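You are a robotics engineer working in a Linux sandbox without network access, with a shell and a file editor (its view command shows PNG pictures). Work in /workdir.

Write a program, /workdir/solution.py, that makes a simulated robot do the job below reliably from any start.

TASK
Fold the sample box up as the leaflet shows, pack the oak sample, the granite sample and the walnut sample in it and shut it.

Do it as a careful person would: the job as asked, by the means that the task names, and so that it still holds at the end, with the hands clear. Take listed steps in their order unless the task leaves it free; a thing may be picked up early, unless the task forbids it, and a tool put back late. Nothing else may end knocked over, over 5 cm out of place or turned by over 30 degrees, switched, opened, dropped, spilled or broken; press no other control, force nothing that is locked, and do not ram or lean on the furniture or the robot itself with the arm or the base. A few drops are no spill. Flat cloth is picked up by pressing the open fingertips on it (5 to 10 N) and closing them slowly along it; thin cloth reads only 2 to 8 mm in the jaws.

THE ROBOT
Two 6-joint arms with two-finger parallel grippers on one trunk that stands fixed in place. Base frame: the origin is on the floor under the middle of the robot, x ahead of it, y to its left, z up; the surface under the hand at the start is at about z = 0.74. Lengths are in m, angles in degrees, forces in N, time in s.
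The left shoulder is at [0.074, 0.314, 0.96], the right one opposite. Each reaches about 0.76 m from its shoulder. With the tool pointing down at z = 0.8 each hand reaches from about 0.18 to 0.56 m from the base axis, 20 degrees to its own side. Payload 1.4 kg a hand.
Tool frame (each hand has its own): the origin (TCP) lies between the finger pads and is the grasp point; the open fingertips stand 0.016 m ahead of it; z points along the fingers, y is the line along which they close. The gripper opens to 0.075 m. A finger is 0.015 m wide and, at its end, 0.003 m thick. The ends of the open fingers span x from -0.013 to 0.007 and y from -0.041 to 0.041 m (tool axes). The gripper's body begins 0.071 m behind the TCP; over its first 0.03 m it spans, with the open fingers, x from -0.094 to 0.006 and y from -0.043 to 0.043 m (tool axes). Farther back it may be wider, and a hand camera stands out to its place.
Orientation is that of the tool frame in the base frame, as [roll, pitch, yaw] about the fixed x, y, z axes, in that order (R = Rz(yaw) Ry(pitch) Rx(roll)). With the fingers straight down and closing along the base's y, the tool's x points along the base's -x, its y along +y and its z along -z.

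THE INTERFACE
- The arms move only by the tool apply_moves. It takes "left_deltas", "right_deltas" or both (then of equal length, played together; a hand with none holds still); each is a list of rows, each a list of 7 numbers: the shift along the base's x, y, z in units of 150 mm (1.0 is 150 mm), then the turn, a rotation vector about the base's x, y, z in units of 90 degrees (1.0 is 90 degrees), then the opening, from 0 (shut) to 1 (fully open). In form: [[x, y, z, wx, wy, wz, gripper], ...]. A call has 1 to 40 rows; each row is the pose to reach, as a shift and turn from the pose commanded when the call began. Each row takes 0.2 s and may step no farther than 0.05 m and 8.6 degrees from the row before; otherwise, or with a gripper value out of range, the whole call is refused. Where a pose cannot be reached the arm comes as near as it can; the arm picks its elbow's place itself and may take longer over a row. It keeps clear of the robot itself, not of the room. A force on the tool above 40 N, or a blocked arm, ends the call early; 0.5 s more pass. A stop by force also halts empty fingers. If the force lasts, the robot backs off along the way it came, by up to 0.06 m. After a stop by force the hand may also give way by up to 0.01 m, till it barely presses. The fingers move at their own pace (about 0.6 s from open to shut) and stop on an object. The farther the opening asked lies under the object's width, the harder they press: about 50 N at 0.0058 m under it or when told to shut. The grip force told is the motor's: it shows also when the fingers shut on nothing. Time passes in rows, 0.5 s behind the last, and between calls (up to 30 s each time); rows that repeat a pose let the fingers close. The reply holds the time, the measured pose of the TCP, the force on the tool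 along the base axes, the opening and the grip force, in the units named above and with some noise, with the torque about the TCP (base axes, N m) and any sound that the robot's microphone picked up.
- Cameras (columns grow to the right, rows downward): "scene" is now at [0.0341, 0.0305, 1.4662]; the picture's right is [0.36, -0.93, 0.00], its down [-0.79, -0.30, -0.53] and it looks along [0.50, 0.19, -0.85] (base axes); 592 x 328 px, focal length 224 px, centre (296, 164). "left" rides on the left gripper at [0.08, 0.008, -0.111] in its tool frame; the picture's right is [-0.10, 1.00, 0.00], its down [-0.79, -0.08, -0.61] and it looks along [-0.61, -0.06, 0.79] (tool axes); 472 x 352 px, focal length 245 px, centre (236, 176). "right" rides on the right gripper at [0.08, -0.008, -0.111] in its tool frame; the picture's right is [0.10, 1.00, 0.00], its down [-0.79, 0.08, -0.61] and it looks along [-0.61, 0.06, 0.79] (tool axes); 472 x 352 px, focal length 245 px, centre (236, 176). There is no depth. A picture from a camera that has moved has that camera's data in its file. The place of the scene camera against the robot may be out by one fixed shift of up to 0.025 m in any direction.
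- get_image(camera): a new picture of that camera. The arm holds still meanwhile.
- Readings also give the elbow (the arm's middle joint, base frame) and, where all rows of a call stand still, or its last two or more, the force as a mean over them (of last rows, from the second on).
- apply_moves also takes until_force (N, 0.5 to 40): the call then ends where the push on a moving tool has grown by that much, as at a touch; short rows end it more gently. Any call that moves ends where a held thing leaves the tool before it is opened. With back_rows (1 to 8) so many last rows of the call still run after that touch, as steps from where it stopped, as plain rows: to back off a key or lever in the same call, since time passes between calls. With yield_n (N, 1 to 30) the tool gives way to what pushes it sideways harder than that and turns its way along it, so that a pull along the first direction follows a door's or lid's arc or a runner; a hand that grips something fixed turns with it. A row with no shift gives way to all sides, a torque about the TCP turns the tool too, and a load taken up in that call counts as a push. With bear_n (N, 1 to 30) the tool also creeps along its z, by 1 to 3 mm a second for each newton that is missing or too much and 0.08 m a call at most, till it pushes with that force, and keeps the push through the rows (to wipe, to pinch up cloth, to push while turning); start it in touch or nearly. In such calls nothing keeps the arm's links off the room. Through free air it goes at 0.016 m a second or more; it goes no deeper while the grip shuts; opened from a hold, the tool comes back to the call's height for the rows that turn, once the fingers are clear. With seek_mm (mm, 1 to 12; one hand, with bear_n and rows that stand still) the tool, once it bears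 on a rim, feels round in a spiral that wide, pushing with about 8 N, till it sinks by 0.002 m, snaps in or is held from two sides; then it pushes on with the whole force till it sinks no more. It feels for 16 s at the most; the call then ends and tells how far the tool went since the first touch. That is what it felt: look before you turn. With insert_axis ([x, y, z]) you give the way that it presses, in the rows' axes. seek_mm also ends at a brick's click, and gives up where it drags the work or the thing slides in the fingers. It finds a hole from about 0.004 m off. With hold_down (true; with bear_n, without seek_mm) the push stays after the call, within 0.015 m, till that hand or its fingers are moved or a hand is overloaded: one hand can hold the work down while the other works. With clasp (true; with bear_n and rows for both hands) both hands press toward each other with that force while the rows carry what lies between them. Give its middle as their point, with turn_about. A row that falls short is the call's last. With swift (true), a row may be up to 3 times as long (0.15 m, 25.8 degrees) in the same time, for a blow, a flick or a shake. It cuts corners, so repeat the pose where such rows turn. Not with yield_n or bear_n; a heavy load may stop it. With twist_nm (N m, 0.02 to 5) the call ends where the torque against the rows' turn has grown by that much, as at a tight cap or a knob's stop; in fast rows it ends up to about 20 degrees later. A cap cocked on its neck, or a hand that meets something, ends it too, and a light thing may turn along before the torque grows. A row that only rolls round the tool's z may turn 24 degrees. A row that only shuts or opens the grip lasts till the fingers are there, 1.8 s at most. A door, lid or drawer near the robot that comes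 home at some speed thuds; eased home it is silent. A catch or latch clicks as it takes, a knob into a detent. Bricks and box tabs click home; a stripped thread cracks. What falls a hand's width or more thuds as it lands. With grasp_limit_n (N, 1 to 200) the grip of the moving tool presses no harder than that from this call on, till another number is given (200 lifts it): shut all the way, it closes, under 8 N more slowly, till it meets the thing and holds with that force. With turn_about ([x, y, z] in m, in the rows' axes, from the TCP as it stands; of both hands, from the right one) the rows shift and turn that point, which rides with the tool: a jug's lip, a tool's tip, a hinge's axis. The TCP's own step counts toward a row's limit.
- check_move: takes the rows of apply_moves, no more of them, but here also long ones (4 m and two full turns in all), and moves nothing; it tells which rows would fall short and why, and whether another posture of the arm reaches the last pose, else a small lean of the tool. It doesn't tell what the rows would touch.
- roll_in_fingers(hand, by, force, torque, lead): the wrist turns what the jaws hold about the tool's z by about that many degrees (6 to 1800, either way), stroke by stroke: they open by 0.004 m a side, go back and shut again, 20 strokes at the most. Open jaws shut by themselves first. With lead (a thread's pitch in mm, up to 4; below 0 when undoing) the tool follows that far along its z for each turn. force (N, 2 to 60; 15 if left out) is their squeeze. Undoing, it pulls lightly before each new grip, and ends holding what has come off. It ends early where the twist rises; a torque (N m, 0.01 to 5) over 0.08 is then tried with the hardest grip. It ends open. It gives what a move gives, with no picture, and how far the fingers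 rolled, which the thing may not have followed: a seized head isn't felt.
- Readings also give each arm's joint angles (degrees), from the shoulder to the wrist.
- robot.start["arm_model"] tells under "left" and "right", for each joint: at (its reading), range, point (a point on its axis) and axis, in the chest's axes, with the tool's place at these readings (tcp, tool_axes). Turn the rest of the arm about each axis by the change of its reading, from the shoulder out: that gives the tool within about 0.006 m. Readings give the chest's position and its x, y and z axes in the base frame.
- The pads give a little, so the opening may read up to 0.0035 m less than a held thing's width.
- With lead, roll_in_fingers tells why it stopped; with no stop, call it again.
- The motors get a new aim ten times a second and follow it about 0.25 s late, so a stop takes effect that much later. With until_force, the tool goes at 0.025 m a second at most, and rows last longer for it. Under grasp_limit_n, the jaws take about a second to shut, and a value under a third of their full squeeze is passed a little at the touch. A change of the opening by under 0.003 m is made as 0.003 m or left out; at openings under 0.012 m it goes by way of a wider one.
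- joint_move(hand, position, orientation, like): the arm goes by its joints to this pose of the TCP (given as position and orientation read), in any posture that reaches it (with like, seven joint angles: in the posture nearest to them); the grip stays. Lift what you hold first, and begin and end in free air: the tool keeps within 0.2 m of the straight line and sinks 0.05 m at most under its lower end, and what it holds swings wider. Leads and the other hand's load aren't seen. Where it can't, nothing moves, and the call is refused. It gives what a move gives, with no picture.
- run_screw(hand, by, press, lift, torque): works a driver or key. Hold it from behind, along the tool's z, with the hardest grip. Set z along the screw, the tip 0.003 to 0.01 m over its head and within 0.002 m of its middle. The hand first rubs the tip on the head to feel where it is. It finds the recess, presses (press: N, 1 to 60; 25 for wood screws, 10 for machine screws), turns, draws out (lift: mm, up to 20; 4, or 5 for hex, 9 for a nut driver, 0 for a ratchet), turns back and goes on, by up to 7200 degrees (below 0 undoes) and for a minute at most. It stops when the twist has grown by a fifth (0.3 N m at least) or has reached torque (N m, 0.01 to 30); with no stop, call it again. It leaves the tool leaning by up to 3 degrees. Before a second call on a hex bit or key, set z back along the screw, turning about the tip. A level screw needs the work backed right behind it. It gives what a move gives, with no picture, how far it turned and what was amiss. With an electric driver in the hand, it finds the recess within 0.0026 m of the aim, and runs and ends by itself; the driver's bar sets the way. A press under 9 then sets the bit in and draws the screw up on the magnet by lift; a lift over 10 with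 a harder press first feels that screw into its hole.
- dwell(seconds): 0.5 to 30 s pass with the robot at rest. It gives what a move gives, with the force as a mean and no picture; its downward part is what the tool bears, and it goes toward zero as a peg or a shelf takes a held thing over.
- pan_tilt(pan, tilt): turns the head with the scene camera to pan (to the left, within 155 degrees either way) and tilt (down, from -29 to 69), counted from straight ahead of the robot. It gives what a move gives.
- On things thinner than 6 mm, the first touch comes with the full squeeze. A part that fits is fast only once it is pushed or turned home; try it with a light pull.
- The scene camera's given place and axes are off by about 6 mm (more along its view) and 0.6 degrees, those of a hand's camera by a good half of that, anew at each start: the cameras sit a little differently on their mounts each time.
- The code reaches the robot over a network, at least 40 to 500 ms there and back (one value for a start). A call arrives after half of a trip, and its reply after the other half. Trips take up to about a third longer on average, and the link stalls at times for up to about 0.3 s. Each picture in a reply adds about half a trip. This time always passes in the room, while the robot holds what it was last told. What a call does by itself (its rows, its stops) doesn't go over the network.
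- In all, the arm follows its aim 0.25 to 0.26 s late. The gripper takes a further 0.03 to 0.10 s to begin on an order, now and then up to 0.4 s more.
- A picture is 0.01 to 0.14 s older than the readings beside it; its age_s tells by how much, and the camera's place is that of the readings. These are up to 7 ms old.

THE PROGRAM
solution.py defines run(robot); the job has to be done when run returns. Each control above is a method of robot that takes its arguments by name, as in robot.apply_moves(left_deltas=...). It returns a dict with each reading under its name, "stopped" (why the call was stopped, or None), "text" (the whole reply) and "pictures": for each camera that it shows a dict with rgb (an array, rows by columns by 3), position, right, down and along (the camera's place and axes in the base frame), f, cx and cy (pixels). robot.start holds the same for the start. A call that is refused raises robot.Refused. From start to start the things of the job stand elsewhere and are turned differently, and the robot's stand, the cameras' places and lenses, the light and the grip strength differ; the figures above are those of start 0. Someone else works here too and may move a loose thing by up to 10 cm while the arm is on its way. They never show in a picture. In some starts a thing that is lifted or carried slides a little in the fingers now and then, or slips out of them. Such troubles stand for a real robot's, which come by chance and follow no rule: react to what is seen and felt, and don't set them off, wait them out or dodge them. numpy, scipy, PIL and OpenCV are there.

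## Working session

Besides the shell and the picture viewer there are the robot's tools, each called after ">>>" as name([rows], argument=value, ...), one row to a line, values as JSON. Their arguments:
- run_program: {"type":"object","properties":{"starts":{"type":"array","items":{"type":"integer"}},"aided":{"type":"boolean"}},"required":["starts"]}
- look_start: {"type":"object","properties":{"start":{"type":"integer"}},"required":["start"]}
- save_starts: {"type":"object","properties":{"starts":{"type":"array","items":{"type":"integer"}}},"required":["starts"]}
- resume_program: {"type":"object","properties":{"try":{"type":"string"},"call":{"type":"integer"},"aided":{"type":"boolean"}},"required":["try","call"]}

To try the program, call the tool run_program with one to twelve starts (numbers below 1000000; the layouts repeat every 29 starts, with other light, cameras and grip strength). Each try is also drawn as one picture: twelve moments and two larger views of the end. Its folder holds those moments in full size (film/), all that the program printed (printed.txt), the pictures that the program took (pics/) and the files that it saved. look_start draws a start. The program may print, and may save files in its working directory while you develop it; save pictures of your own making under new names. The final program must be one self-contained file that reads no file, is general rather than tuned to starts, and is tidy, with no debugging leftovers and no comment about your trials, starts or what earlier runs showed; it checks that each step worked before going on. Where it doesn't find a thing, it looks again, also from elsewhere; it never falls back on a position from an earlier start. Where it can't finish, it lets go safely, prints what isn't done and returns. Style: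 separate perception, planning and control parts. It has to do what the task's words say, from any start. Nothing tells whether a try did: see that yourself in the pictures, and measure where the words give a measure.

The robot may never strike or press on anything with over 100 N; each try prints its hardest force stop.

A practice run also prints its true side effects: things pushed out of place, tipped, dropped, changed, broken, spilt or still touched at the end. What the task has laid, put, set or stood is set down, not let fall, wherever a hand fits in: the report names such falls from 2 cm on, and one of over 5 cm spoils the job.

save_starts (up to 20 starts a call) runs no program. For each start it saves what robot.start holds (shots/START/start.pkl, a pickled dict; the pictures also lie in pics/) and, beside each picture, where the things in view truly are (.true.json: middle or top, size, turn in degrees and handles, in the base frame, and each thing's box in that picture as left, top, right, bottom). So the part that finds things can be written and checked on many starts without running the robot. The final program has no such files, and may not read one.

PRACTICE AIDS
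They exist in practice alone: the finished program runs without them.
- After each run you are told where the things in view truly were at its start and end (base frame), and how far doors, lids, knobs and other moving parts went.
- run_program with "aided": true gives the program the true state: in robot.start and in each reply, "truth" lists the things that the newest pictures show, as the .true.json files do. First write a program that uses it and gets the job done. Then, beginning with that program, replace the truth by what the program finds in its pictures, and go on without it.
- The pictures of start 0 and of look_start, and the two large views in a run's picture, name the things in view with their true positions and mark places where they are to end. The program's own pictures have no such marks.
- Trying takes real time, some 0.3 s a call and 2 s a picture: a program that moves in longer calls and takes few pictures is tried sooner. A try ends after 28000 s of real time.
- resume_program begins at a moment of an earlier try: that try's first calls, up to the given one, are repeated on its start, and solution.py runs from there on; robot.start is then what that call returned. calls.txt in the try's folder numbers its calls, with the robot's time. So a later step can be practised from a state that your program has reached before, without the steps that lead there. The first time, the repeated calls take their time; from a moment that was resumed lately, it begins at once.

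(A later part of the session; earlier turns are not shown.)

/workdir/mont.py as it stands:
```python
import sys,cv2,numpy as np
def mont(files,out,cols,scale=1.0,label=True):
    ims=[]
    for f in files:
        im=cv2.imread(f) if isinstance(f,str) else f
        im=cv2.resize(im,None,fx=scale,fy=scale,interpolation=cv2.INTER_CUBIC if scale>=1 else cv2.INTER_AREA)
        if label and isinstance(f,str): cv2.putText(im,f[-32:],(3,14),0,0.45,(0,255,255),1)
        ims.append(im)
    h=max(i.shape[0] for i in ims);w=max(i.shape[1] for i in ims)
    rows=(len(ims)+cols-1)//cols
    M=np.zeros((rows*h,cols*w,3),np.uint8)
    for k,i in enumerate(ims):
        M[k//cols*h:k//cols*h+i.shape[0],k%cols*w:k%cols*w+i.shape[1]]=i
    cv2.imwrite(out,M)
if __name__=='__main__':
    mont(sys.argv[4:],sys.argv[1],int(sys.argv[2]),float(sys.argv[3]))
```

View /workdir/v/b.png

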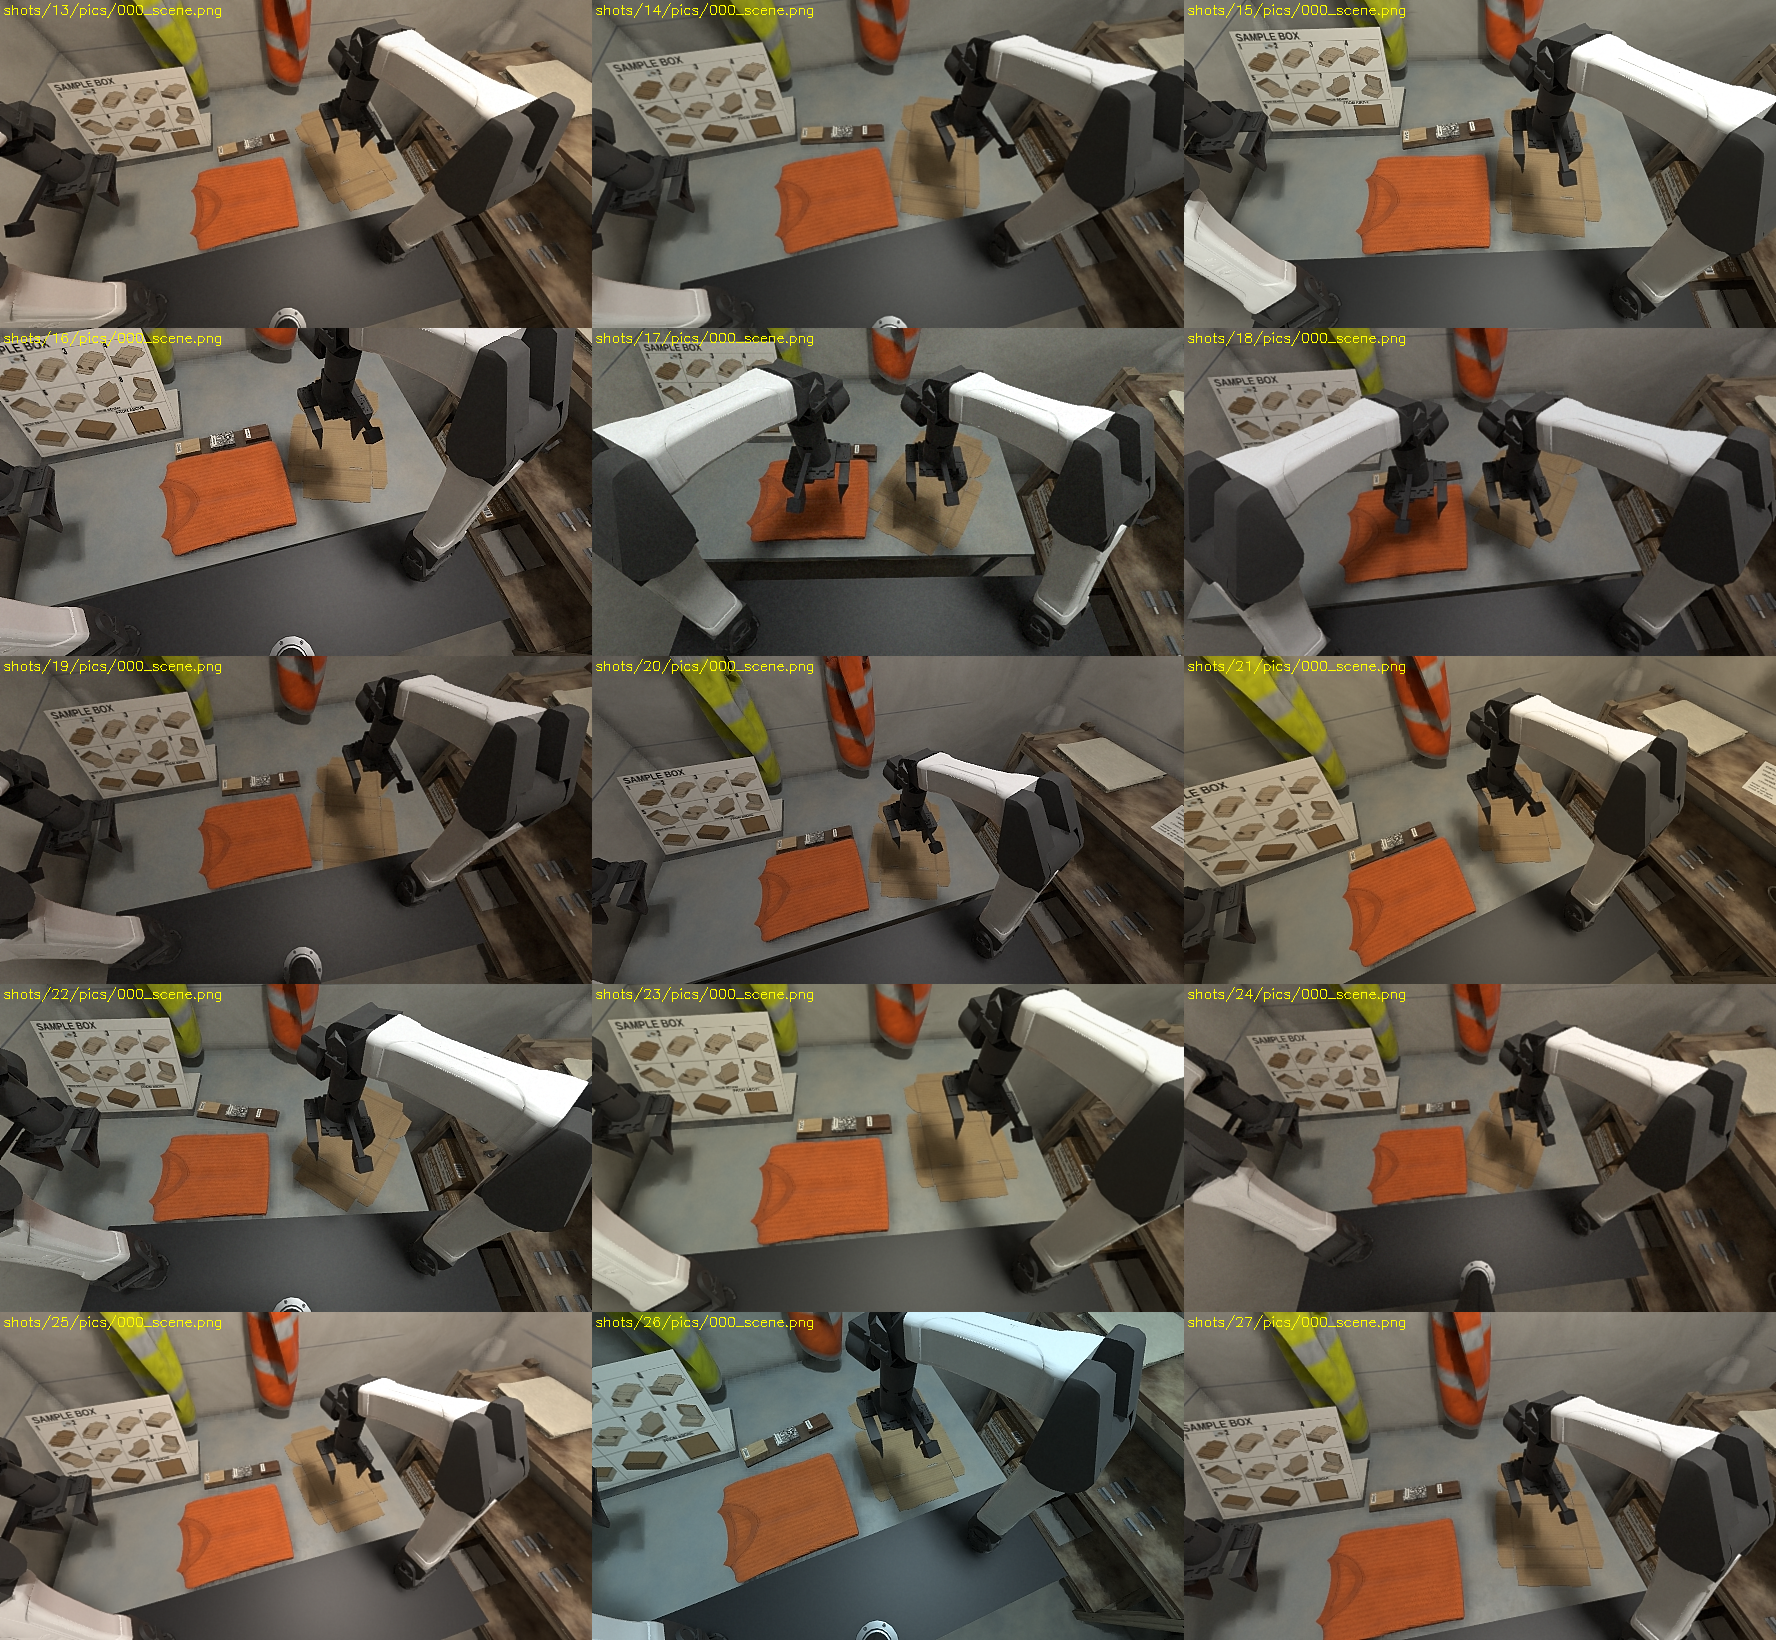

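```bash
cd /workdir; python3 - <<'E'
import json,glob,numpy as np
seen={}
for s in range(29):
    T={}
    for f in glob.glob(f'shots/{s}/pics/*.true.json'):
        for t in json.load(open(f))['things']: T[t['name']]=t
    b=T['sample box']
    for n in T:
        if any(k in n for k in ['lid','leaflet','board']):
            print(s,b['centre'],b['yaw'],T[n])
E
```

```text
5 [0.338, -0.361, 0.741] -80.0 {'name': 'sample box lid', 'centre': [0.533, -0.328, 0.741], 'moves': 'turns', 'axis': [0.17, -0.99, 0.0], 'pivot': [0.462, -0.34, 0.741], 'now': 0.0, 'shut_open': [90.0, 0.0]}
7 [0.418, -0.229, 0.742] -114.0 {'name': 'sample box lid', 'centre': [0.598, -0.309, 0.742], 'moves': 'turns', 'axis': [-0.4, -0.92, 0.0], 'pivot': [0.533, -0.28, 0.742], 'now': 0.0, 'shut_open': [90.0, 0.0]}
8 [0.413, -0.183, 0.741] -108.0 {'name': 'sample board', 'centre': [0.538, 0.169, 0.744], 'size': [0.07, 0.3, 0.009], 'yaw': -177.0, 'tilt': 0, 'foot_top_z': [0.74, 0.749], 'box': [133, 170, 301, 214]}
9 [0.32, -0.207, 0.741] -97.0 {'name': 'sample box lid', 'centre': [0.515, -0.231, 0.741], 'moves': 'turns', 'axis': [-0.12, -0.99, 0.0], 'pivot': [0.444, -0.222, 0.741], 'now': 0.0, 'shut_open': [90.0, 0.0]}
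11 [0.44, -0.333, 0.741] -81.0 {'name': 'sample box leaflet', 'centre': [0.704, 0.41, 0.875], 'size': [0.42, 0.193, 0.265], 'yaw': -90.0, 'tilt': 0, 'foot_top_z': [0.742, 1.007], 'box': [178, 224, 385, 341]}
12 [0.447, -0.271, 0.741] -109.0 {'name': 'sample board', 'centre': [0.557, 0.121, 0.744], 'size': [0.07, 0.3, 0.009], 'yaw': 178.0, 'tilt': 0, 'foot_top_z': [0.74, 0.749], 'box': [187, 188, 307, 222]}
13 [0.405, -0.342, 0.741] -81.0 {'name': 'sample box left lid wing', 'centre': [0.584, -0.195, 0.741], 'handles': [[0.592, -0.179, 0.741]], 'moves': 'turns', 'axis': [0.99, 0.16, 0.0], 'pivot': [0.584, -0.214, 0.741], 'now': 0.0, 'shut_open': [90.0, 0.0]}
14 [0.374, -0.258, 0.742] -112.0 {'name': 'sample box lid', 'centre': [0.557, -0.332, 0.742], 'moves': 'turns', 'axis': [-0.38, -0.93, 0.0], 'pivot': [0.49, -0.305, 0.741], 'now': 0.0, 'shut_open': [90.0, 0.0]}
18 [0.494, -0.195, 0.741] -125.0 {'name': 'sample board', 'centre': [0.583, 0.159, 0.744], 'size': [0.07, 0.3, 0.009], 'yaw': -174.0, 'tilt': 0, 'foot_top_z': [0.74, 0.749], 'box': [187, 196, 356, 238]}
19 [0.313, -0.259, 0.741] -107.0 {'name': 'sample box lid', 'centre': [0.501, -0.316, 0.741], 'moves': 'turns', 'axis': [-0.29, -0.96, 0.0], 'pivot': [0.433, -0.295, 0.741], 'now': 0.0, 'shut_open': [90.0, 0.0]}
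20 [0.422, -0.232, 0.741] -109.0 {'name': 'sample box lid', 'centre': [0.608, -0.297, 0.741], 'moves': 'turns', 'axis': [-0.33, -0.94, 0.0], 'pivot': [0.54, -0.274, 0.741], 'now': 0.0, 'shut_open': [90.0, 0.0]}
21 [0.445, -0.369, 0.741] -113.0 {'name': 'sample box leaflet', 'centre': [0.704, 0.41, 0.875], 'size': [0.42, 0.193, 0.265], 'yaw': -90.0, 'tilt': 0, 'foot_top_z': [0.742, 1.007], 'box': [176, 220, 392, 352]}
23 [0.447, -0.277, 0.741] -89.0 {'name': 'sample box leaflet', 'centre': [0.704, 0.46, 0.875], 'size': [0.42, 0.193, 0.265], 'yaw': -90.0, 'tilt': 0, 'foot_top_z': [0.742, 1.007], 'box': [101, 202, 321, 352]}
24 [0.377, -0.146, 0.742] -119.0 {'name': 'sample box lid', 'centre': [0.549, -0.242, 0.742], 'moves': 'turns', 'axis': [-0.49, -0.87, 0.0], 'pivot': [0.487, -0.207, 0.742], 'now': 0.1, 'shut_open': [90.0, 0.0]}
25 [0.43, -0.274, 0.741] -84.0 {'name': 'sample box leaflet', 'centre': [0.704, 0.46, 0.875], 'size': [0.42, 0.193, 0.265], 'yaw': -90.0, 'tilt': 0, 'foot_top_z': [0.742, 1.007], 'box': [117, 192, 392, 352]}
26 [0.397, -0.27, 0.741] -92.0 {'name': 'sample box leaflet', 'centre': [0.704, 0.46, 0.875], 'size': [0.42, 0.193, 0.265], 'yaw': -90.0, 'tilt': 0, 'foot_top_z': [0.742, 1.007], 'box': [124, 206, 406, 352]}
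28 [0.447, -0.283, 0.741] -88.0 {'name': 'sample box left lid wing', 'centre': [0.643, -0.16, 0.741], 'handles': [[0.654, -0.146, 0.741]], 'moves': 'turns', 'axis': [1.0, 0.04, 0.0], 'pivot': [0.641, -0.179, 0.741], 'now': 0.0, 'shut_open': [90.0, 0.0], 'box': [0, 234, 35, 261]}
```

```bash
cd /workdir; cat > solution.py <<'E'
import numpy as np
from scipy.spatial.transform import Rotation as Rot
def run(robot):
    st=robot.start
    print([a for a in dir(robot) if not a.startswith('__')])
    def jm(h,p,o):
        try:
            r=robot.joint_move(hand=h,position=list(p),orientation=list(o))
            print(r['text'])
        except robot.Refused as e: print('refused',e)
    def ori(z,x):
        z=np.array(z,float);z/=np.linalg.norm(z);x=np.array(x,float);x-=x@z*z;x/=np.linalg.norm(x)
        return Rot.from_matrix(np.c_[x,np.cross(z,x),z]).as_euler('xyz',degrees=True)
    jm('right',[0.2,-0.55,1.0],[180,0,180])
    r=robot.pan_tilt(pan=-30,tilt=55);print(r['text']);print(r.keys())
    r=robot.get_image(camera='scene');print(r['text']);print(r.keys())
    # leaflet
    for p in [[0.45,0.41,0.88],[0.53,0.52,0.85],[0.53,0.41,0.85],[0.53,0.3,0.85],[0.55,0.3,0.92],[0.55,0.41,0.92],[0.55,0.52,0.92]]:
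        jm('left',p,ori([0.5,0,-0.85],[-1,0,0]))
        robot.get_image(camera='left')
    jm('left',[0.3,0.4,1.0],[180,0,180])
    for p in [[0.35,-0.35,0.95],[0.3,-0.35,0.85],[0.45,-0.33,0.85],[0.58,-0.3,0.87]]:
        jm('right',p,ori([-0.3,0,-0.95],[-1,0,0]))
        robot.get_image(camera='right')
    r=robot.apply_moves(right_deltas=[[0,0,0.1,0,0,0,0],[0,0,0.1,0,0,0,0],[0,0,0.1,0,0,0,0]])
    print(r['text']);print(r.keys(), r['pictures'].keys()); print(r.get('truth'))
    r=robot.check_move(right_deltas=[[0,0,0.1,0,0,0,0],[3,0,0.1,0,0,0,0]])
    print(r)
    r=robot.get_image(camera='scene')
E
```

```text
(no output)
```

>>> run_program(starts=[11], aided=true)

```text
start 11: the program ran to its end; ended at 25 s after 29 calls; force stops 0; side effects: none; picture: runs/003_start11/film.png
truly, at the start (base frame, m): sample box middle [0.44, -0.333, 0.741], turned -81.0 degrees; oak sample middle [0.531, -0.064, 0.758], turned -2.0 degrees; sample box inside top [0.441, -0.333, 0.743], turned -81.0 degrees; granite sample middle [0.534, 0.042, 0.758], turned -2.0 degrees; walnut sample middle [0.537, 0.148, 0.758], turned -2.0 degrees; sample box left front ear middle [0.319, -0.224, 0.741], turned to -0.0 degrees (shut 90.0, open 0.0); sample box wall top middle [0.312, -0.352, 0.741], turned to -0.0 degrees (shut 90.0, open 0.0); sample box inner wall middle [0.285, -0.356, 0.741], turned to -0.0 degrees (shut 90.0, open 0.0); sample box front wall middle [0.34, -0.348, 0.741], turned to -0.0 degrees (shut 90.0, open 0.0); sample box left side middle [0.421, -0.208, 0.741], turned to 0.0 degrees (shut 90.0, open 0.0); sample box right front ear middle [0.357, -0.473, 0.741], turned to -0.0 degrees (shut 90.0, open 0.0); sample box left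 back ear middle [0.52, -0.193, 0.741], turned to 0.0 degrees (shut 90.0, open 0.0); sample box back wall middle [0.54, -0.318, 0.741], turned to -0.0 degrees (shut 90.0, open 0.0); sample box right side middle [0.459, -0.458, 0.741], turned to 0.0 degrees (shut 90.0, open 0.0); orange work t-shirt middle [0.337, 0.073, 0.751], its own corners (two of the hem, then the upper outer ends) [[0.292, 0.23, 0.749], [0.384, 0.23, 0.75], [0.437, 0.128, 0.75], [0.236, 0.128, 0.75]], the middle of its top edge [0.337, 0.256, 0.742], 28% lying open; sample box leaflet middle [0.704, 0.41, 0.875], turned -90.0 degrees
truly, at the end (base frame, m): sample box middle [0.44, -0.333, 0.741], turned -81.0 degrees; oak sample middle [0.531, -0.064, 0.758], turned -2.0 degrees; sample box inside top [0.441, -0.333, 0.743], turned -81.0 degrees; granite sample middle [0.534, 0.042, 0.758], turned -2.0 degrees; walnut sample middle [0.537, 0.148, 0.758], turned -2.0 degrees; sample box wall top middle [0.312, -0.352, 0.741], turned to -0.0 degrees (shut 90.0, open 0.0); sample box inner wall middle [0.285, -0.356, 0.741], turned to -0.0 degrees (shut 90.0, open 0.0); sample box front wall middle [0.34, -0.348, 0.741], turned to -0.0 degrees (shut 90.0, open 0.0); sample box left front ear middle [0.319, -0.224, 0.741], turned to -0.0 degrees (shut 90.0, open 0.0); sample box right front ear middle [0.357, -0.473, 0.741], turned to -0.0 degrees (shut 90.0, open 0.0); sample box left side middle [0.421, -0.208, 0.741], turned to 0.0 degrees (shut 90.0, open 0.0); sample box right side middle [0.459, -0.458, 0.741], turned to 0.0 degrees (shut 90.0, open 0.0); sample box back wall middle [0.54, -0.318, 0.741], turned to -0.0 degrees (shut 90.0, open 0.0); sample box left back ear middle [0.52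, -0.193, 0.741], turned to 0.0 degrees (shut 90.0, open 0.0); sample box right back ear middle [0.558, -0.442, 0.741], turned to 0.0 degrees (shut 90.0, open 0.0); sample box lid middle [0.635, -0.303, 0.741], turned to 0.0 degrees (shut 90.0, open 0.0)
truly, parts that move: sample box left front ear turns from 90 (shut) to 0 (open) degrees: -0 at the start, -0 to -0 on the way, -0 at the end; sample box wall top turns from 90 (shut) to 0 (open) degrees: -0 at the start, -0 to -0 on the way, -0 at the end; sample box inner wall turns from 90 (shut) to 0 (open) degrees: -0 at the start, -0 to -0 on the way, -0 at the end; sample box front wall turns from 90 (shut) to 0 (open) degrees: -0 at the start, -0 to -0 on the way, -0 at the end; sample box left side turns from 90 (shut) to 0 (open) degrees: 0 at the start, 0 to 0 on the way, 0 at the end; sample box right front ear turns from 90 (shut) to 0 (open) degrees: -0 at the start, -0 to -0 on the way, -0 at the end; sample box left back ear turns from 90 (shut) to 0 (open) degrees: 0 at the start, 0 to 0 on the way, 0 at the end; sample box back wall turns from 90 (shut) to 0 (open) degrees: -0 at the start, -0 to -0 on the way, -0 at the end
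, 0.042, 0.758], 'size': [0.05, 0.075, 0.019], 'yaw': -2.0, 'tilt': 0, 'foot_top_z': [0.749, 0.768]}, {'name': 'walnut sample', 'centre': [0.537, 0.148, 0.758], 'size': [0.05, 0.075, 0.019], 'yaw': -2.0, 'tilt': 0, 'foot_top_z': [0.749, 0.768]}, {'name': 'sample box wall top', 'centre': [0.312, -0.352, 0.741], 'moves': 'turns', 'axis': [-0.15, 0.99, 0.0], 'pivot': [0.315, -0.352, 0.741], 'now': -0.0, 'shut_open': [90.0, 0.0]}, {'name': 'sample box inner wall', 'centre': [0.285, -0.356, 0.741], 'handles': [[0.269, -0.359, 0.741]], 'moves': 'turns', 'axis': [-0.15, 0.99, 0.0], 'pivot': [0.309, -0.353, 0.741], 'now': -0.0, 'shut_open': [90.0, 0.0]}, {'name': 'sample box front wall', 'centre': [0.34, -0.348, 0.741], 'moves': 'turns', 'axis': [-0.15, 0.99, 0.0], 'pivot': [0.364, -0.344, 0.741], 'now': -0.0, 'shut_open': [90.0, 0.0]}, {'name': 'sample box left front ear', 'centre': [0.319, -0.224, 0.741], 'handles': [[0.298, -0.237, 0.741]], 'moves': 'turns', 'axis': [-0.15, 0.99, 0.0], 'pivot': [0.348, -0.219, 0.741], 'now': -0.0, 'shut_open': [90.0, 0.0]}, {'name': 'sample box right front ear', 'centre': [0.357, -0.473, 0.741], 'handles': [[0.334, -0.472, 0.741]], 'moves': 'turns', 'axis': [-0.15, 0.99, 0.0], 'pivot': [0.386, -0.469, 0.741], 'now': -0.0, 'shut_open': [90.0, 0.0]}, {'name': 'sample box left side', 'centre': [0.421, -0.208, 0.741], 'moves': 'turns', 'axis': [0.99, 0.15, 0.0], 'pivot': [0.424, -0.233, 0.741], 'now': 0.0, 'shut_open': [90.0, 0.0]}, {'name': 'sample box right side', 'centre': [0.459, -0.458, 0.741], 'moves': 'turns', 'axis': [-0.99, -0.15, 0.0], 'pivot': [0.455, -0.433, 0.741], 'now': 0.0, 'shut_open': [90.0, 0.0]}, {'name': 'sample box back wall', 'centre': [0.54, -0.318, 0.741], 'moves': 'turns', 'axis': [0.15, -0.99, 0.0], 'pivot': [0.515, -0.321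, 0.741], 'now': -0.0, 'shut_open': [90.0, 0.0]}, {'name': 'sample box left back ear', 'centre': [0.52, -0.193, 0.741], 'handles': [[0.543, -0.2, 0.741]], 'moves': 'turns', 'axis': [0.15, -0.99, 0.0], 'pivot': [0.493, -0.197, 0.741], 'now': 0.0, 'shut_open': [90.0, 0.0]}, {'name': 'sample box right back ear', 'centre': [0.558, -0.442, 0.741], 'handles': [[0.578, -0.435, 0.741]], 'moves': 'turns', 'axis': [0.15, -0.99, 0.0], 'pivot': [0.531, -0.447, 0.741], 'now': 0.0, 'shut_open': [90.0, 0.0]}, {'name': 'sample box lid', 'centre': [0.635, -0.303, 0.741], 'moves': 'turns', 'axis': [0.15, -0.99, 0.0], 'pivot': [0.564, -0.314, 0.741], 'now': 0.0, 'shut_open': [90.0, 0.0]}], 'pictures': {}}
```

```bash
cd /workdir; ls runs/003_start11 runs/003_start11/pics runs/003_start11/film; cut -c1-400 runs/003_start11/printed.txt | head -90; cat runs/003_start11/calls.txt | cut -c1-200; python3 mont.py v/b.png 3 1.3 runs/003_start11/pics/*_left.png
```

```text
runs/003_start11:
calls.txt
film
film.png
pics
printed.txt
solution.py

runs/003_start11/film:
00_0s.png
01_3s.png
02_3s.png
03_9s.png
04_9s.png
05_14s.png
06_14s.png
07_20s.png
08_20s.png
09_25s.png
10_25s.png
11_25s.png

runs/003_start11/pics:
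000_left.json
000_left.png
000_right.json
000_right.png
000_scene.json
000_scene.png
003_scene.json
003_scene.png
005_left.json
005_left.png
007_left.json
007_left.png
010_left.json
010_left.png
012_left.json
012_left.png
014_left.json
014_left.png
017_left.json
017_left.png
019_left.json
019_left.png
022_right.json
022_right.png
025_right.json
025_right.png
027_right.json
027_right.png
029_right.json
029_right.png
032_scene.json
032_scene.png
['Refused', '_answer', '_n', 'start']
clock: 1.6
left_position: [0.2993, 0.3971, 0.9516]
left_orientation: [179.5, -0.5, -179.8]
left_ft_force: [0.2, 0.5, -0.7]
left_wrist_torque: [-0.01, -0.04, -0.03]
left_gripper_width: 0.075
left_grip_force: 0.1
left_joint angles: [-18.6, 6.7, 0.0, 104.1, 69.6, 90.6, -18.4]
left_elbow: [0.1081, 0.316, 1.2221]
right_position: [0.1985, -0.5494, 1.0004]
right_orientation: [-179.6, -0.3, -180.0]
right_ft_force: [-1.5, 1.9, -2.4]
right_wrist_torque: [-0.09, 0.04, -0.08]
right_gripper_width: 0.075
right_grip_force: 0.0
right_joint angles: [-53.5, 8.0, 0.0, 91.4, 80.4, 90.5, -53.5]
right_elbow: [0.0941, -0.346, 1.2211]
chest position: [0.0001, 0.0001, 0.9601]
chest axes: [[1.0, -0.0001, 0.0], [0.0001, 1.0, 0.0], [0.0, 0.0, 1.0]]
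head pan, tilt: [-18.6, 59.3]
clock: 3.1
left_position: [0.2993, 0.3972, 0.9516]
left_orientation: [179.5, -0.5, -179.8]
left_ft_force: [0.6, 0.0, -0.8]
left_wrist_torque: [0.02, -0.02, 0.0]
left_gripper_width: 0.075
left_grip_force: 0.0
left_joint angles: [-18.6, 6.7, 0.0, 104.1, 69.6, 90.6, -18.4]
left_elbow: [0.1081, 0.316, 1.2221]
right_position: [0.1981, -0.5497, 1.0004]
right_orientation: [-179.5, -0.3, 179.9]
right_ft_force: [-1.5, 3.6, -1.1]
right_wrist_torque: [-0.06, 0.06, -0.07]
right_gripper_width: 0.075
right_grip_force: 0.0
right_joint angles: [-53.6, 8.0, 0.0, 91.4, 80.4, 90.5, -53.5]
right_elbow: [0.0941, -0.346, 1.2211]
chest position: [0.0001, 0.0001, 0.9601]
chest axes: [[1.0, 0.0, 0.0], [0.0, 1.0, 0.0], [0.0, 0.0, 1.0]]
head pan, tilt: [-30.0, 55.0]
dict_keys(['stopped', 'text', 'clock', 'left_position', 'left_orientation', 'left_ft_force', 'left_wrist_torque', 'left_gripper_width', 'left_grip_force', 'left_joint angles', 'left_elbow', 'right_position', 'right_orientation', 'right_ft_force', 'right_wrist_torque', 'right_gripper_width', 'right_grip_force', 'right_joint angles', 'right_elbow', 'chest position', 'chest axes', 'head pan, tilt', '
taken
dict_keys(['stopped', 'text', 'taken', 'truth', 'pictures'])
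clock: 5.0
left_position: [0.451, 0.4139, 0.8876]
left_orientation: [179.2, 31.1, 179.5]
left_ft_force: [3.7, 1.2, 2.7]
left_wrist_torque: [0.06, 0.13, -0.06]
left_gripper_width: 0.075
left_grip_force: 0.0
left_joint angles: [-18.1, 15.6, 0.0, 110.9, 23.5, 81.3, -16.0]
left_elbow: [0.147, 0.3281, 1.2138]
right_position: [0.1982, -0.5497, 1.0004]
right_orientation: [-179.6, -0.3, 179.9]
right_ft_force: [-1.0, 3.4, -1.3]
right_wrist_torque: [-0.07, -0.01, -0.04]
right_gripper_width: 0.075
right_grip_force: 0.1
right_joint angles: [-53.6, 8.1, 0.0, 91.4, 80.4, 90.5, -53.5]
right_elbow: [0.0941, -0.346, 1.2211]
chest position: [0.0001, 0.0001, 0.9601]
chest axes: [[1.0, 0.0, 0.0], [0.0, 1.0, 0.0], [0.0, 0.0, 1.0]]
head pan, tilt: [-30.0, 55.0]
clock: 7.0
left_position: [0.5294, 0.5188, 0.854]
left_orientation: [179.7, 30.7, -179.9]
left_ft_force: [-7.9, -4.1, -0.1]
left_wrist_torque: [0.05, -0.04, 0.05]
left_gripper_width: 0.075
left_grip_force: 0.0
left_joint angles: [-27.3, 42.4, 0.0, 77.5, 32.1, 76.9, -23.7]
left_elbow: [0.236, 0.3911, 1.155]
right_position: [0.1983, -0.5497, 1.0005]
right_orientation: [-179.5, -0.3, 179.9]
right_ft_force: [-1.3, 2.0, -1.8]
right_wrist_torque: [-0.03, -0.01, -0.04]
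right_gripper_width: 0.075
right_grip_force: 0.0
right_joint angles: [-53.6, 8.1, 0.0, 91.3, 80.4, 90.5, -53.5]
right_elbow: [0.0941, -0.346, 1.2211]
chest position: [0.0001, 0.0001, 0.9601]
chest axes: [[1.0, 0.0, 0.0], [0.0, 1.0, 0.0], [0.0, 0.0, 1.0]]
head pan, tilt: [-30.0, 55.0]
clock: 8.7
left_position: [0.5301, 0.4095, 0.846]
left_orientation: [-179.6, 29.7, 179.7]
left_ft_force: [8.0, 2.8, 0.1]
left_wrist_torque: [-0.07, 0.09, -0.1]
left_gripper_width: 0.075
1 1.6 s joint_move
2 3.1 s pan_tilt
3 3.5 s get_image
4 5.0 s joint_move
5 5.3 s get_image
6 7.0 s joint_move
7 7.3 s get_image
8 8.7 s joint_move
9 9.0 s get_image
10 10.4 s joint_move
11 10.8 s get_image
12 12.2 s joint_move
13 12.5 s get_image
14 13.9 s joint_move
15 14.3 s get_image
16 15.8 s joint_move
17 16.2 s get_image
18 17.9 s joint_move
19 18.6 s get_image
20 20.4 s joint_move
21 20.7 s get_image
22 21.5 s get_image
23 22.4 s get_image
24 24.0 s apply_moves
25 24.4 s check_move
26 24.7 s get_image
```

View /workdir/runs/003_start11/film.png

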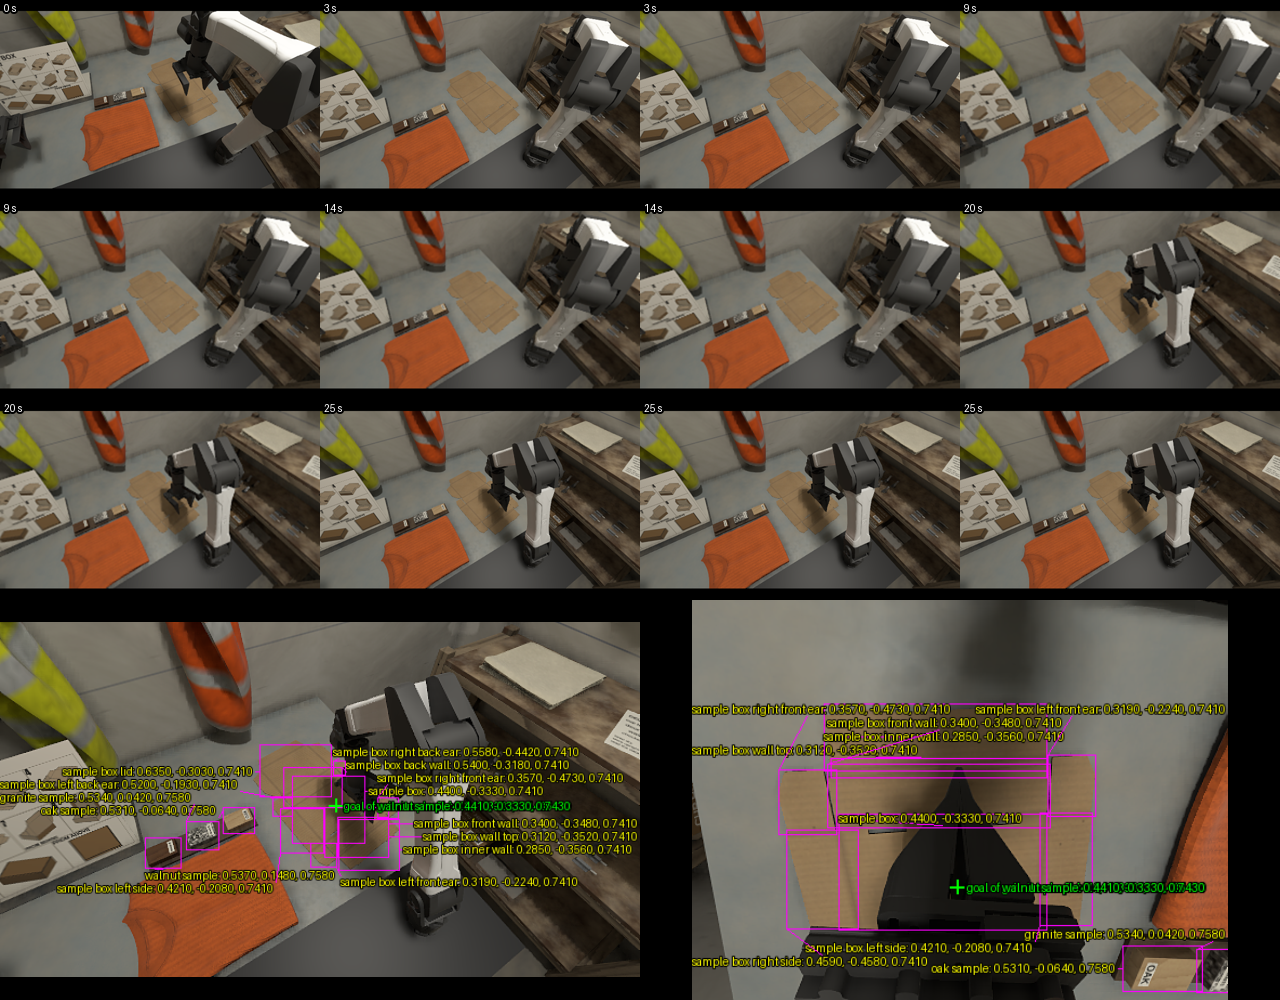

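View /workdir/v/b.png

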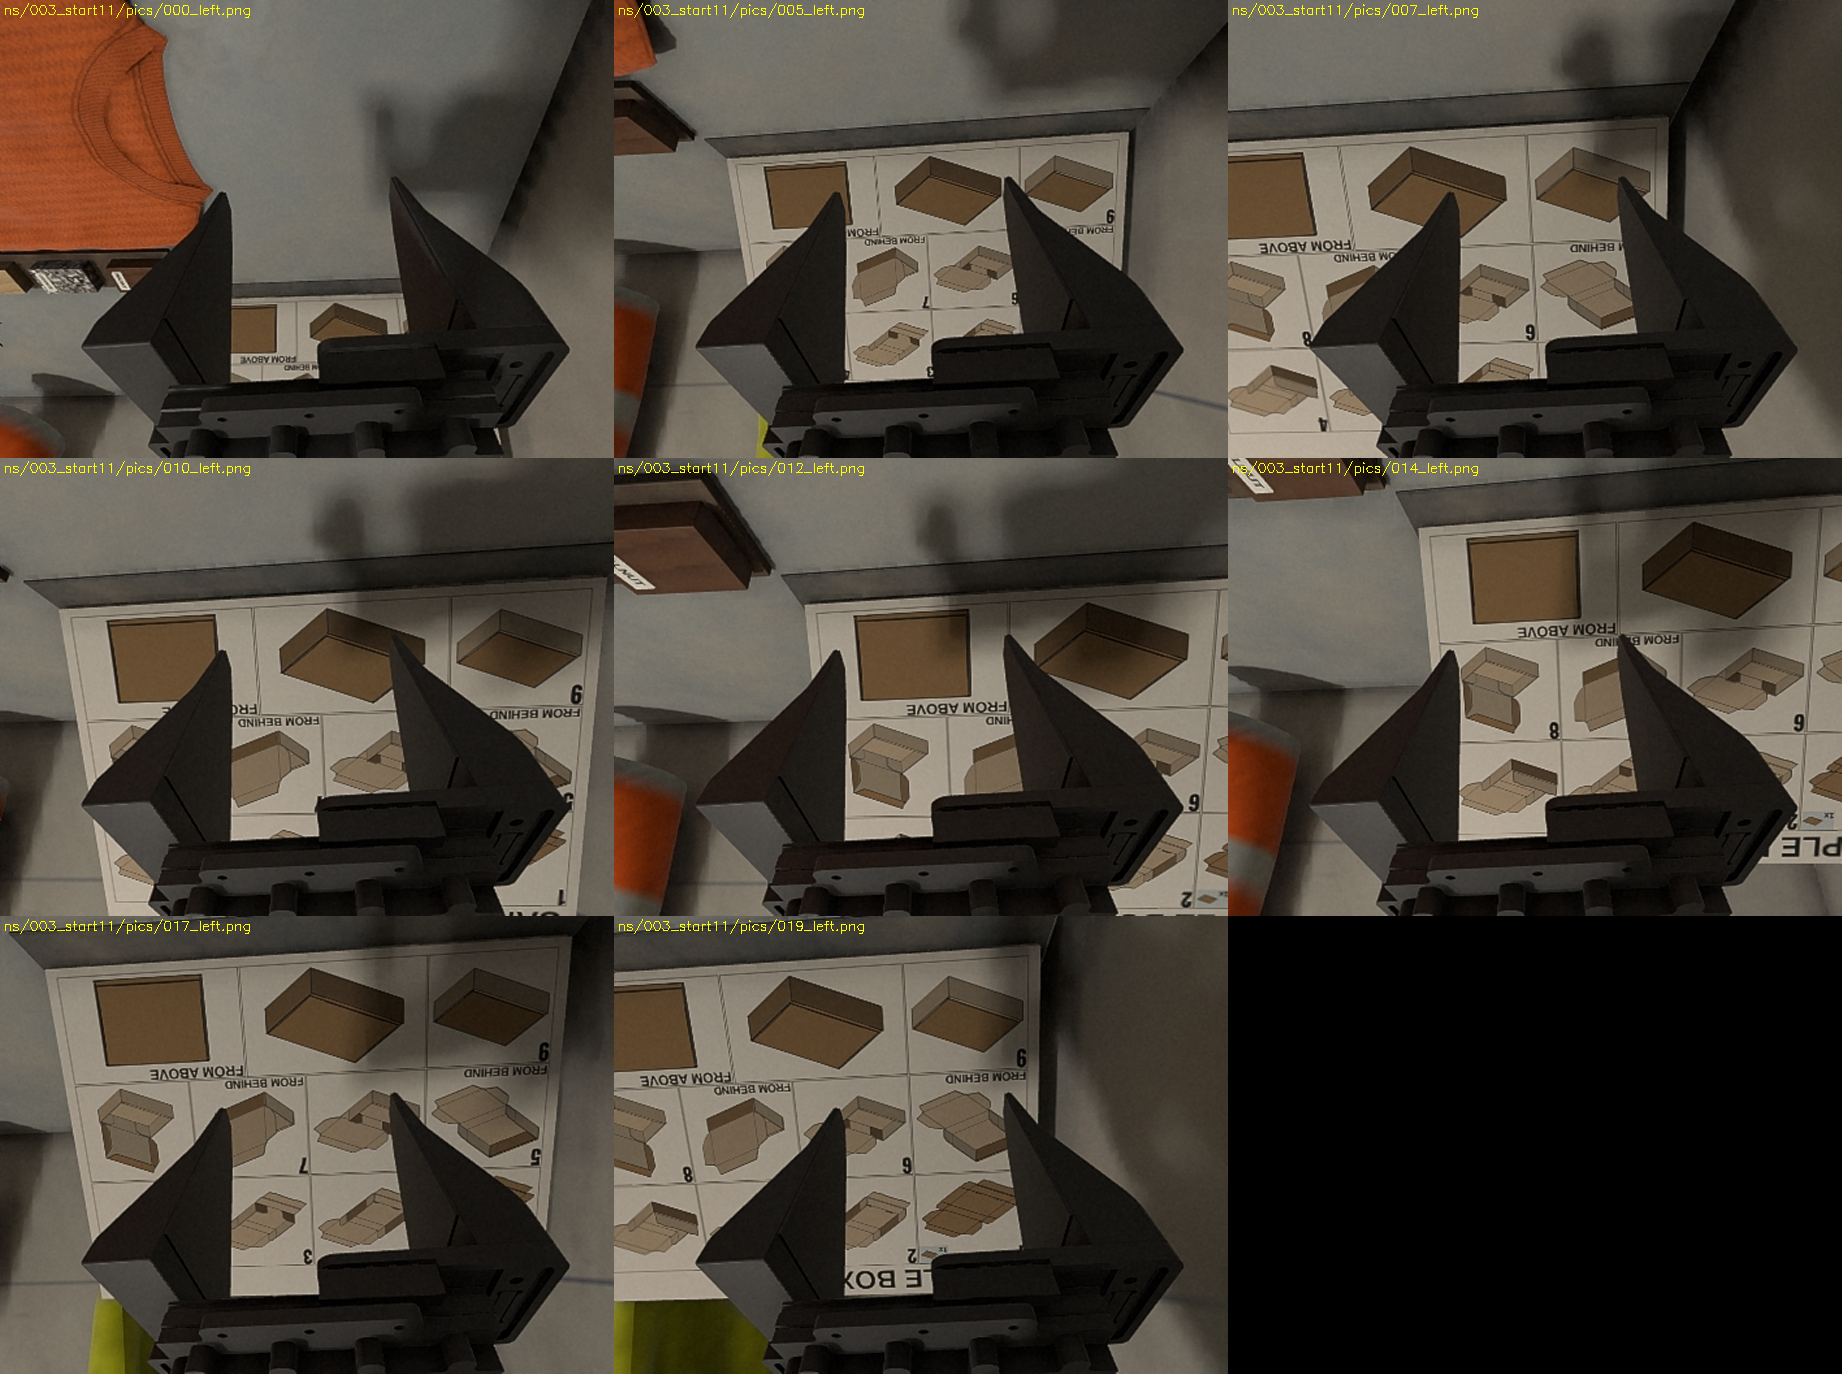

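```bash
cd /workdir; python3 mont.py v/b.png 2 1.8 runs/003_start11/pics/02*_right.png;  python3 mont.py v/a.png 1 2.8 runs/003_start11/pics/003_scene.png; grep -n -i -A3 "refused" runs/003_start11/printed.txt | cut -c1-400; tail -30 runs/003_start11/printed.txt | cut -c1-900
```

```text
1:['Refused', '_answer', '_n', 'start']
2-clock: 1.6
3-left_position: [0.2993, 0.3971, 0.9516]
4-left_orientation: [179.5, -0.5, -179.8]
--
205:refused it found no way there; nothing moved
206-clock: 20.4
207-left_position: [0.3021, 0.401, 1.0001]
208-left_orientation: [-179.7, 0.3, -180.0]
--
226:refused it found no way there; nothing moved
227:refused it found no way there; nothing moved
228-clock: 24.0
229-left_position: [0.3021, 0.4007, 1.0]
230-left_orientation: [-179.7, 0.3, -180.0]
chest axes: [[1.0, 0.0001, 0.0], [-0.0001, 1.0, 0.0], [0.0, 0.0, 1.0]]
head pan, tilt: [-30.0, 55.0]
refused it found no way there; nothing moved
refused it found no way there; nothing moved
clock: 24.0
left_position: [0.3021, 0.4007, 1.0]
left_orientation: [-179.7, 0.3, -180.0]
left_ft_force: [1.8, 1.8, 1.5]
left_mean force: [2.52, 1.33, 1.92]
left_wrist_torque: [-0.02, -0.05, -0.04]
left_gripper_width: 0.075
left_grip_force: 0.1
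left_joint angles: [-19.6, 6.8, 0.0, 92.8, 80.2, 89.6, -19.6]
left_elbow: [0.108, 0.3168, 1.2218]
right_position: [0.2974, -0.3487, 0.861]
right_orientation: [179.2, -18.3, -179.8]
right_ft_force: [-1.6, -0.2, -2.3]
right_mean force: [-1.98, -0.32, -2.1]
right_wrist_torque: [0.06, -0.03, 0.0]
right_gripper_width: 0.0
right_grip_force: 40.2
right_joint angles: [-8.7, 26.3, 0.0, 106.1, 65.7, 92.0, -8.4]
right_elbow: [0.196, -0.3209, 1.197]
right joints allow a turn about the tool's z of: [130.0, -110.0]
chest position: [0.0001, 0.0001, 0.9601]
chest axes: [[1.0, 0.0, 0.0], [0.0, 1.0, 0.0], [0.0, 0.0, 1.0]]
head pan, tilt: [-30.0, 55.0]
dict_keys(['stopped', 'text', 'clock', 'left_position', 'left_orientation', 'left_ft_force', 'left_mean force', 'left_wrist_torque', 'left_gripper_width', 'left_grip_force', 'left_joint angles', 'left_elbow', 'right_position', 'right_orientation', 'right_ft_force', 'right_mean force', 'right_wrist_torque', 'right_gripper_width', 'right_grip_force', 'right_joint angles', 'right_elbow', "right joints allow a turn about the tool's z of", 'chest position', 'chest axes', 'head pan, tilt', 'truth', 'pictures']) dict_keys([])
[{'name': 'sample box', 'centre': [0.44, -0.333, 0.741], 'size': [0.203, 0.153, 0.003], 'yaw': -81.0, 'tilt': 0, 'foot_top_z': [0.74, 0.743]}, {'name': 'oak sample', 'centre': [0.531, -0.064, 0.758], 'size': [0.05, 0.075, 0.019], 'yaw': -2.0, 'tilt': 0, 'foot_top_z': [0.749, 0.768]}, {'name': 'sample box inside', 'top': [0.441, -0.333, 0.743], 'size': [0.176, 0.116], 'yaw': -81.0}, {'name': 'granite sample', 'centre': [0.534, 0.042, 0.758], 'size': [0.05, 0.075, 0.019], 'yaw': -2.0, 'tilt': 0, 'foot_top_z': [0.749, 0.768]}, {'name': 'walnut sample', 'centre': [0.537, 0.148, 0.758], 'size': [0.05, 0.075, 0.019], 'yaw': -2.0, 'tilt':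 0, 'foot_top_z': [0.749, 0.768]}, {'name': 'sample box wall top', 'centre': [0.312, -0.352, 0.741], 'moves': 'turns', 'axis': [-0.15, 0.99, 0.0], 'pivot': [0.315, -0.352, 0.741], 'now': -0.0, 'shut_open': [90.0, 0.0]}, {'name': 'sample box inner wall', 'centre
{'stopped': None, 'text': 'right hand would fall short: row 2 (row 2: joint 4 at its end (1 is at the shoulder); short by 0.326 m and 0.0 degrees; no clear posture reaches the last pose from here)', 'right hand would fall short': 'row 2 (row 2: joint 4 at its end (1 is at the shoulder); short by 0.326 m and 0.0 degrees; no clear posture reaches the last pose from here)', 'truth': [{'name': 'sample box', 'centre': [0.44, -0.333, 0.741], 'size': [0.203, 0.153, 0.003], 'yaw': -81.0, 'tilt': 0, 'foot_top_z': [0.74, 0.743]}, {'name': 'oak sample', 'centre': [0.531, -0.064, 0.758], 'size': [0.05, 0.075, 0.019], 'yaw': -2.0, 'tilt': 0, 'foot_top_z': [0.749, 0.768]}, {'name': 'sample box inside', 'top': [0.441, -0.333, 0.743], 'size': [0.176, 0.116], 'yaw': -81.0}, {'name': 'granite sample', 'centre': [0.534, 0.042, 0.758], 'size': [0.05, 0.075, 0.019], 'yaw': -2.0, 'tilt': 0, 'foot_top_z': [0.7
```

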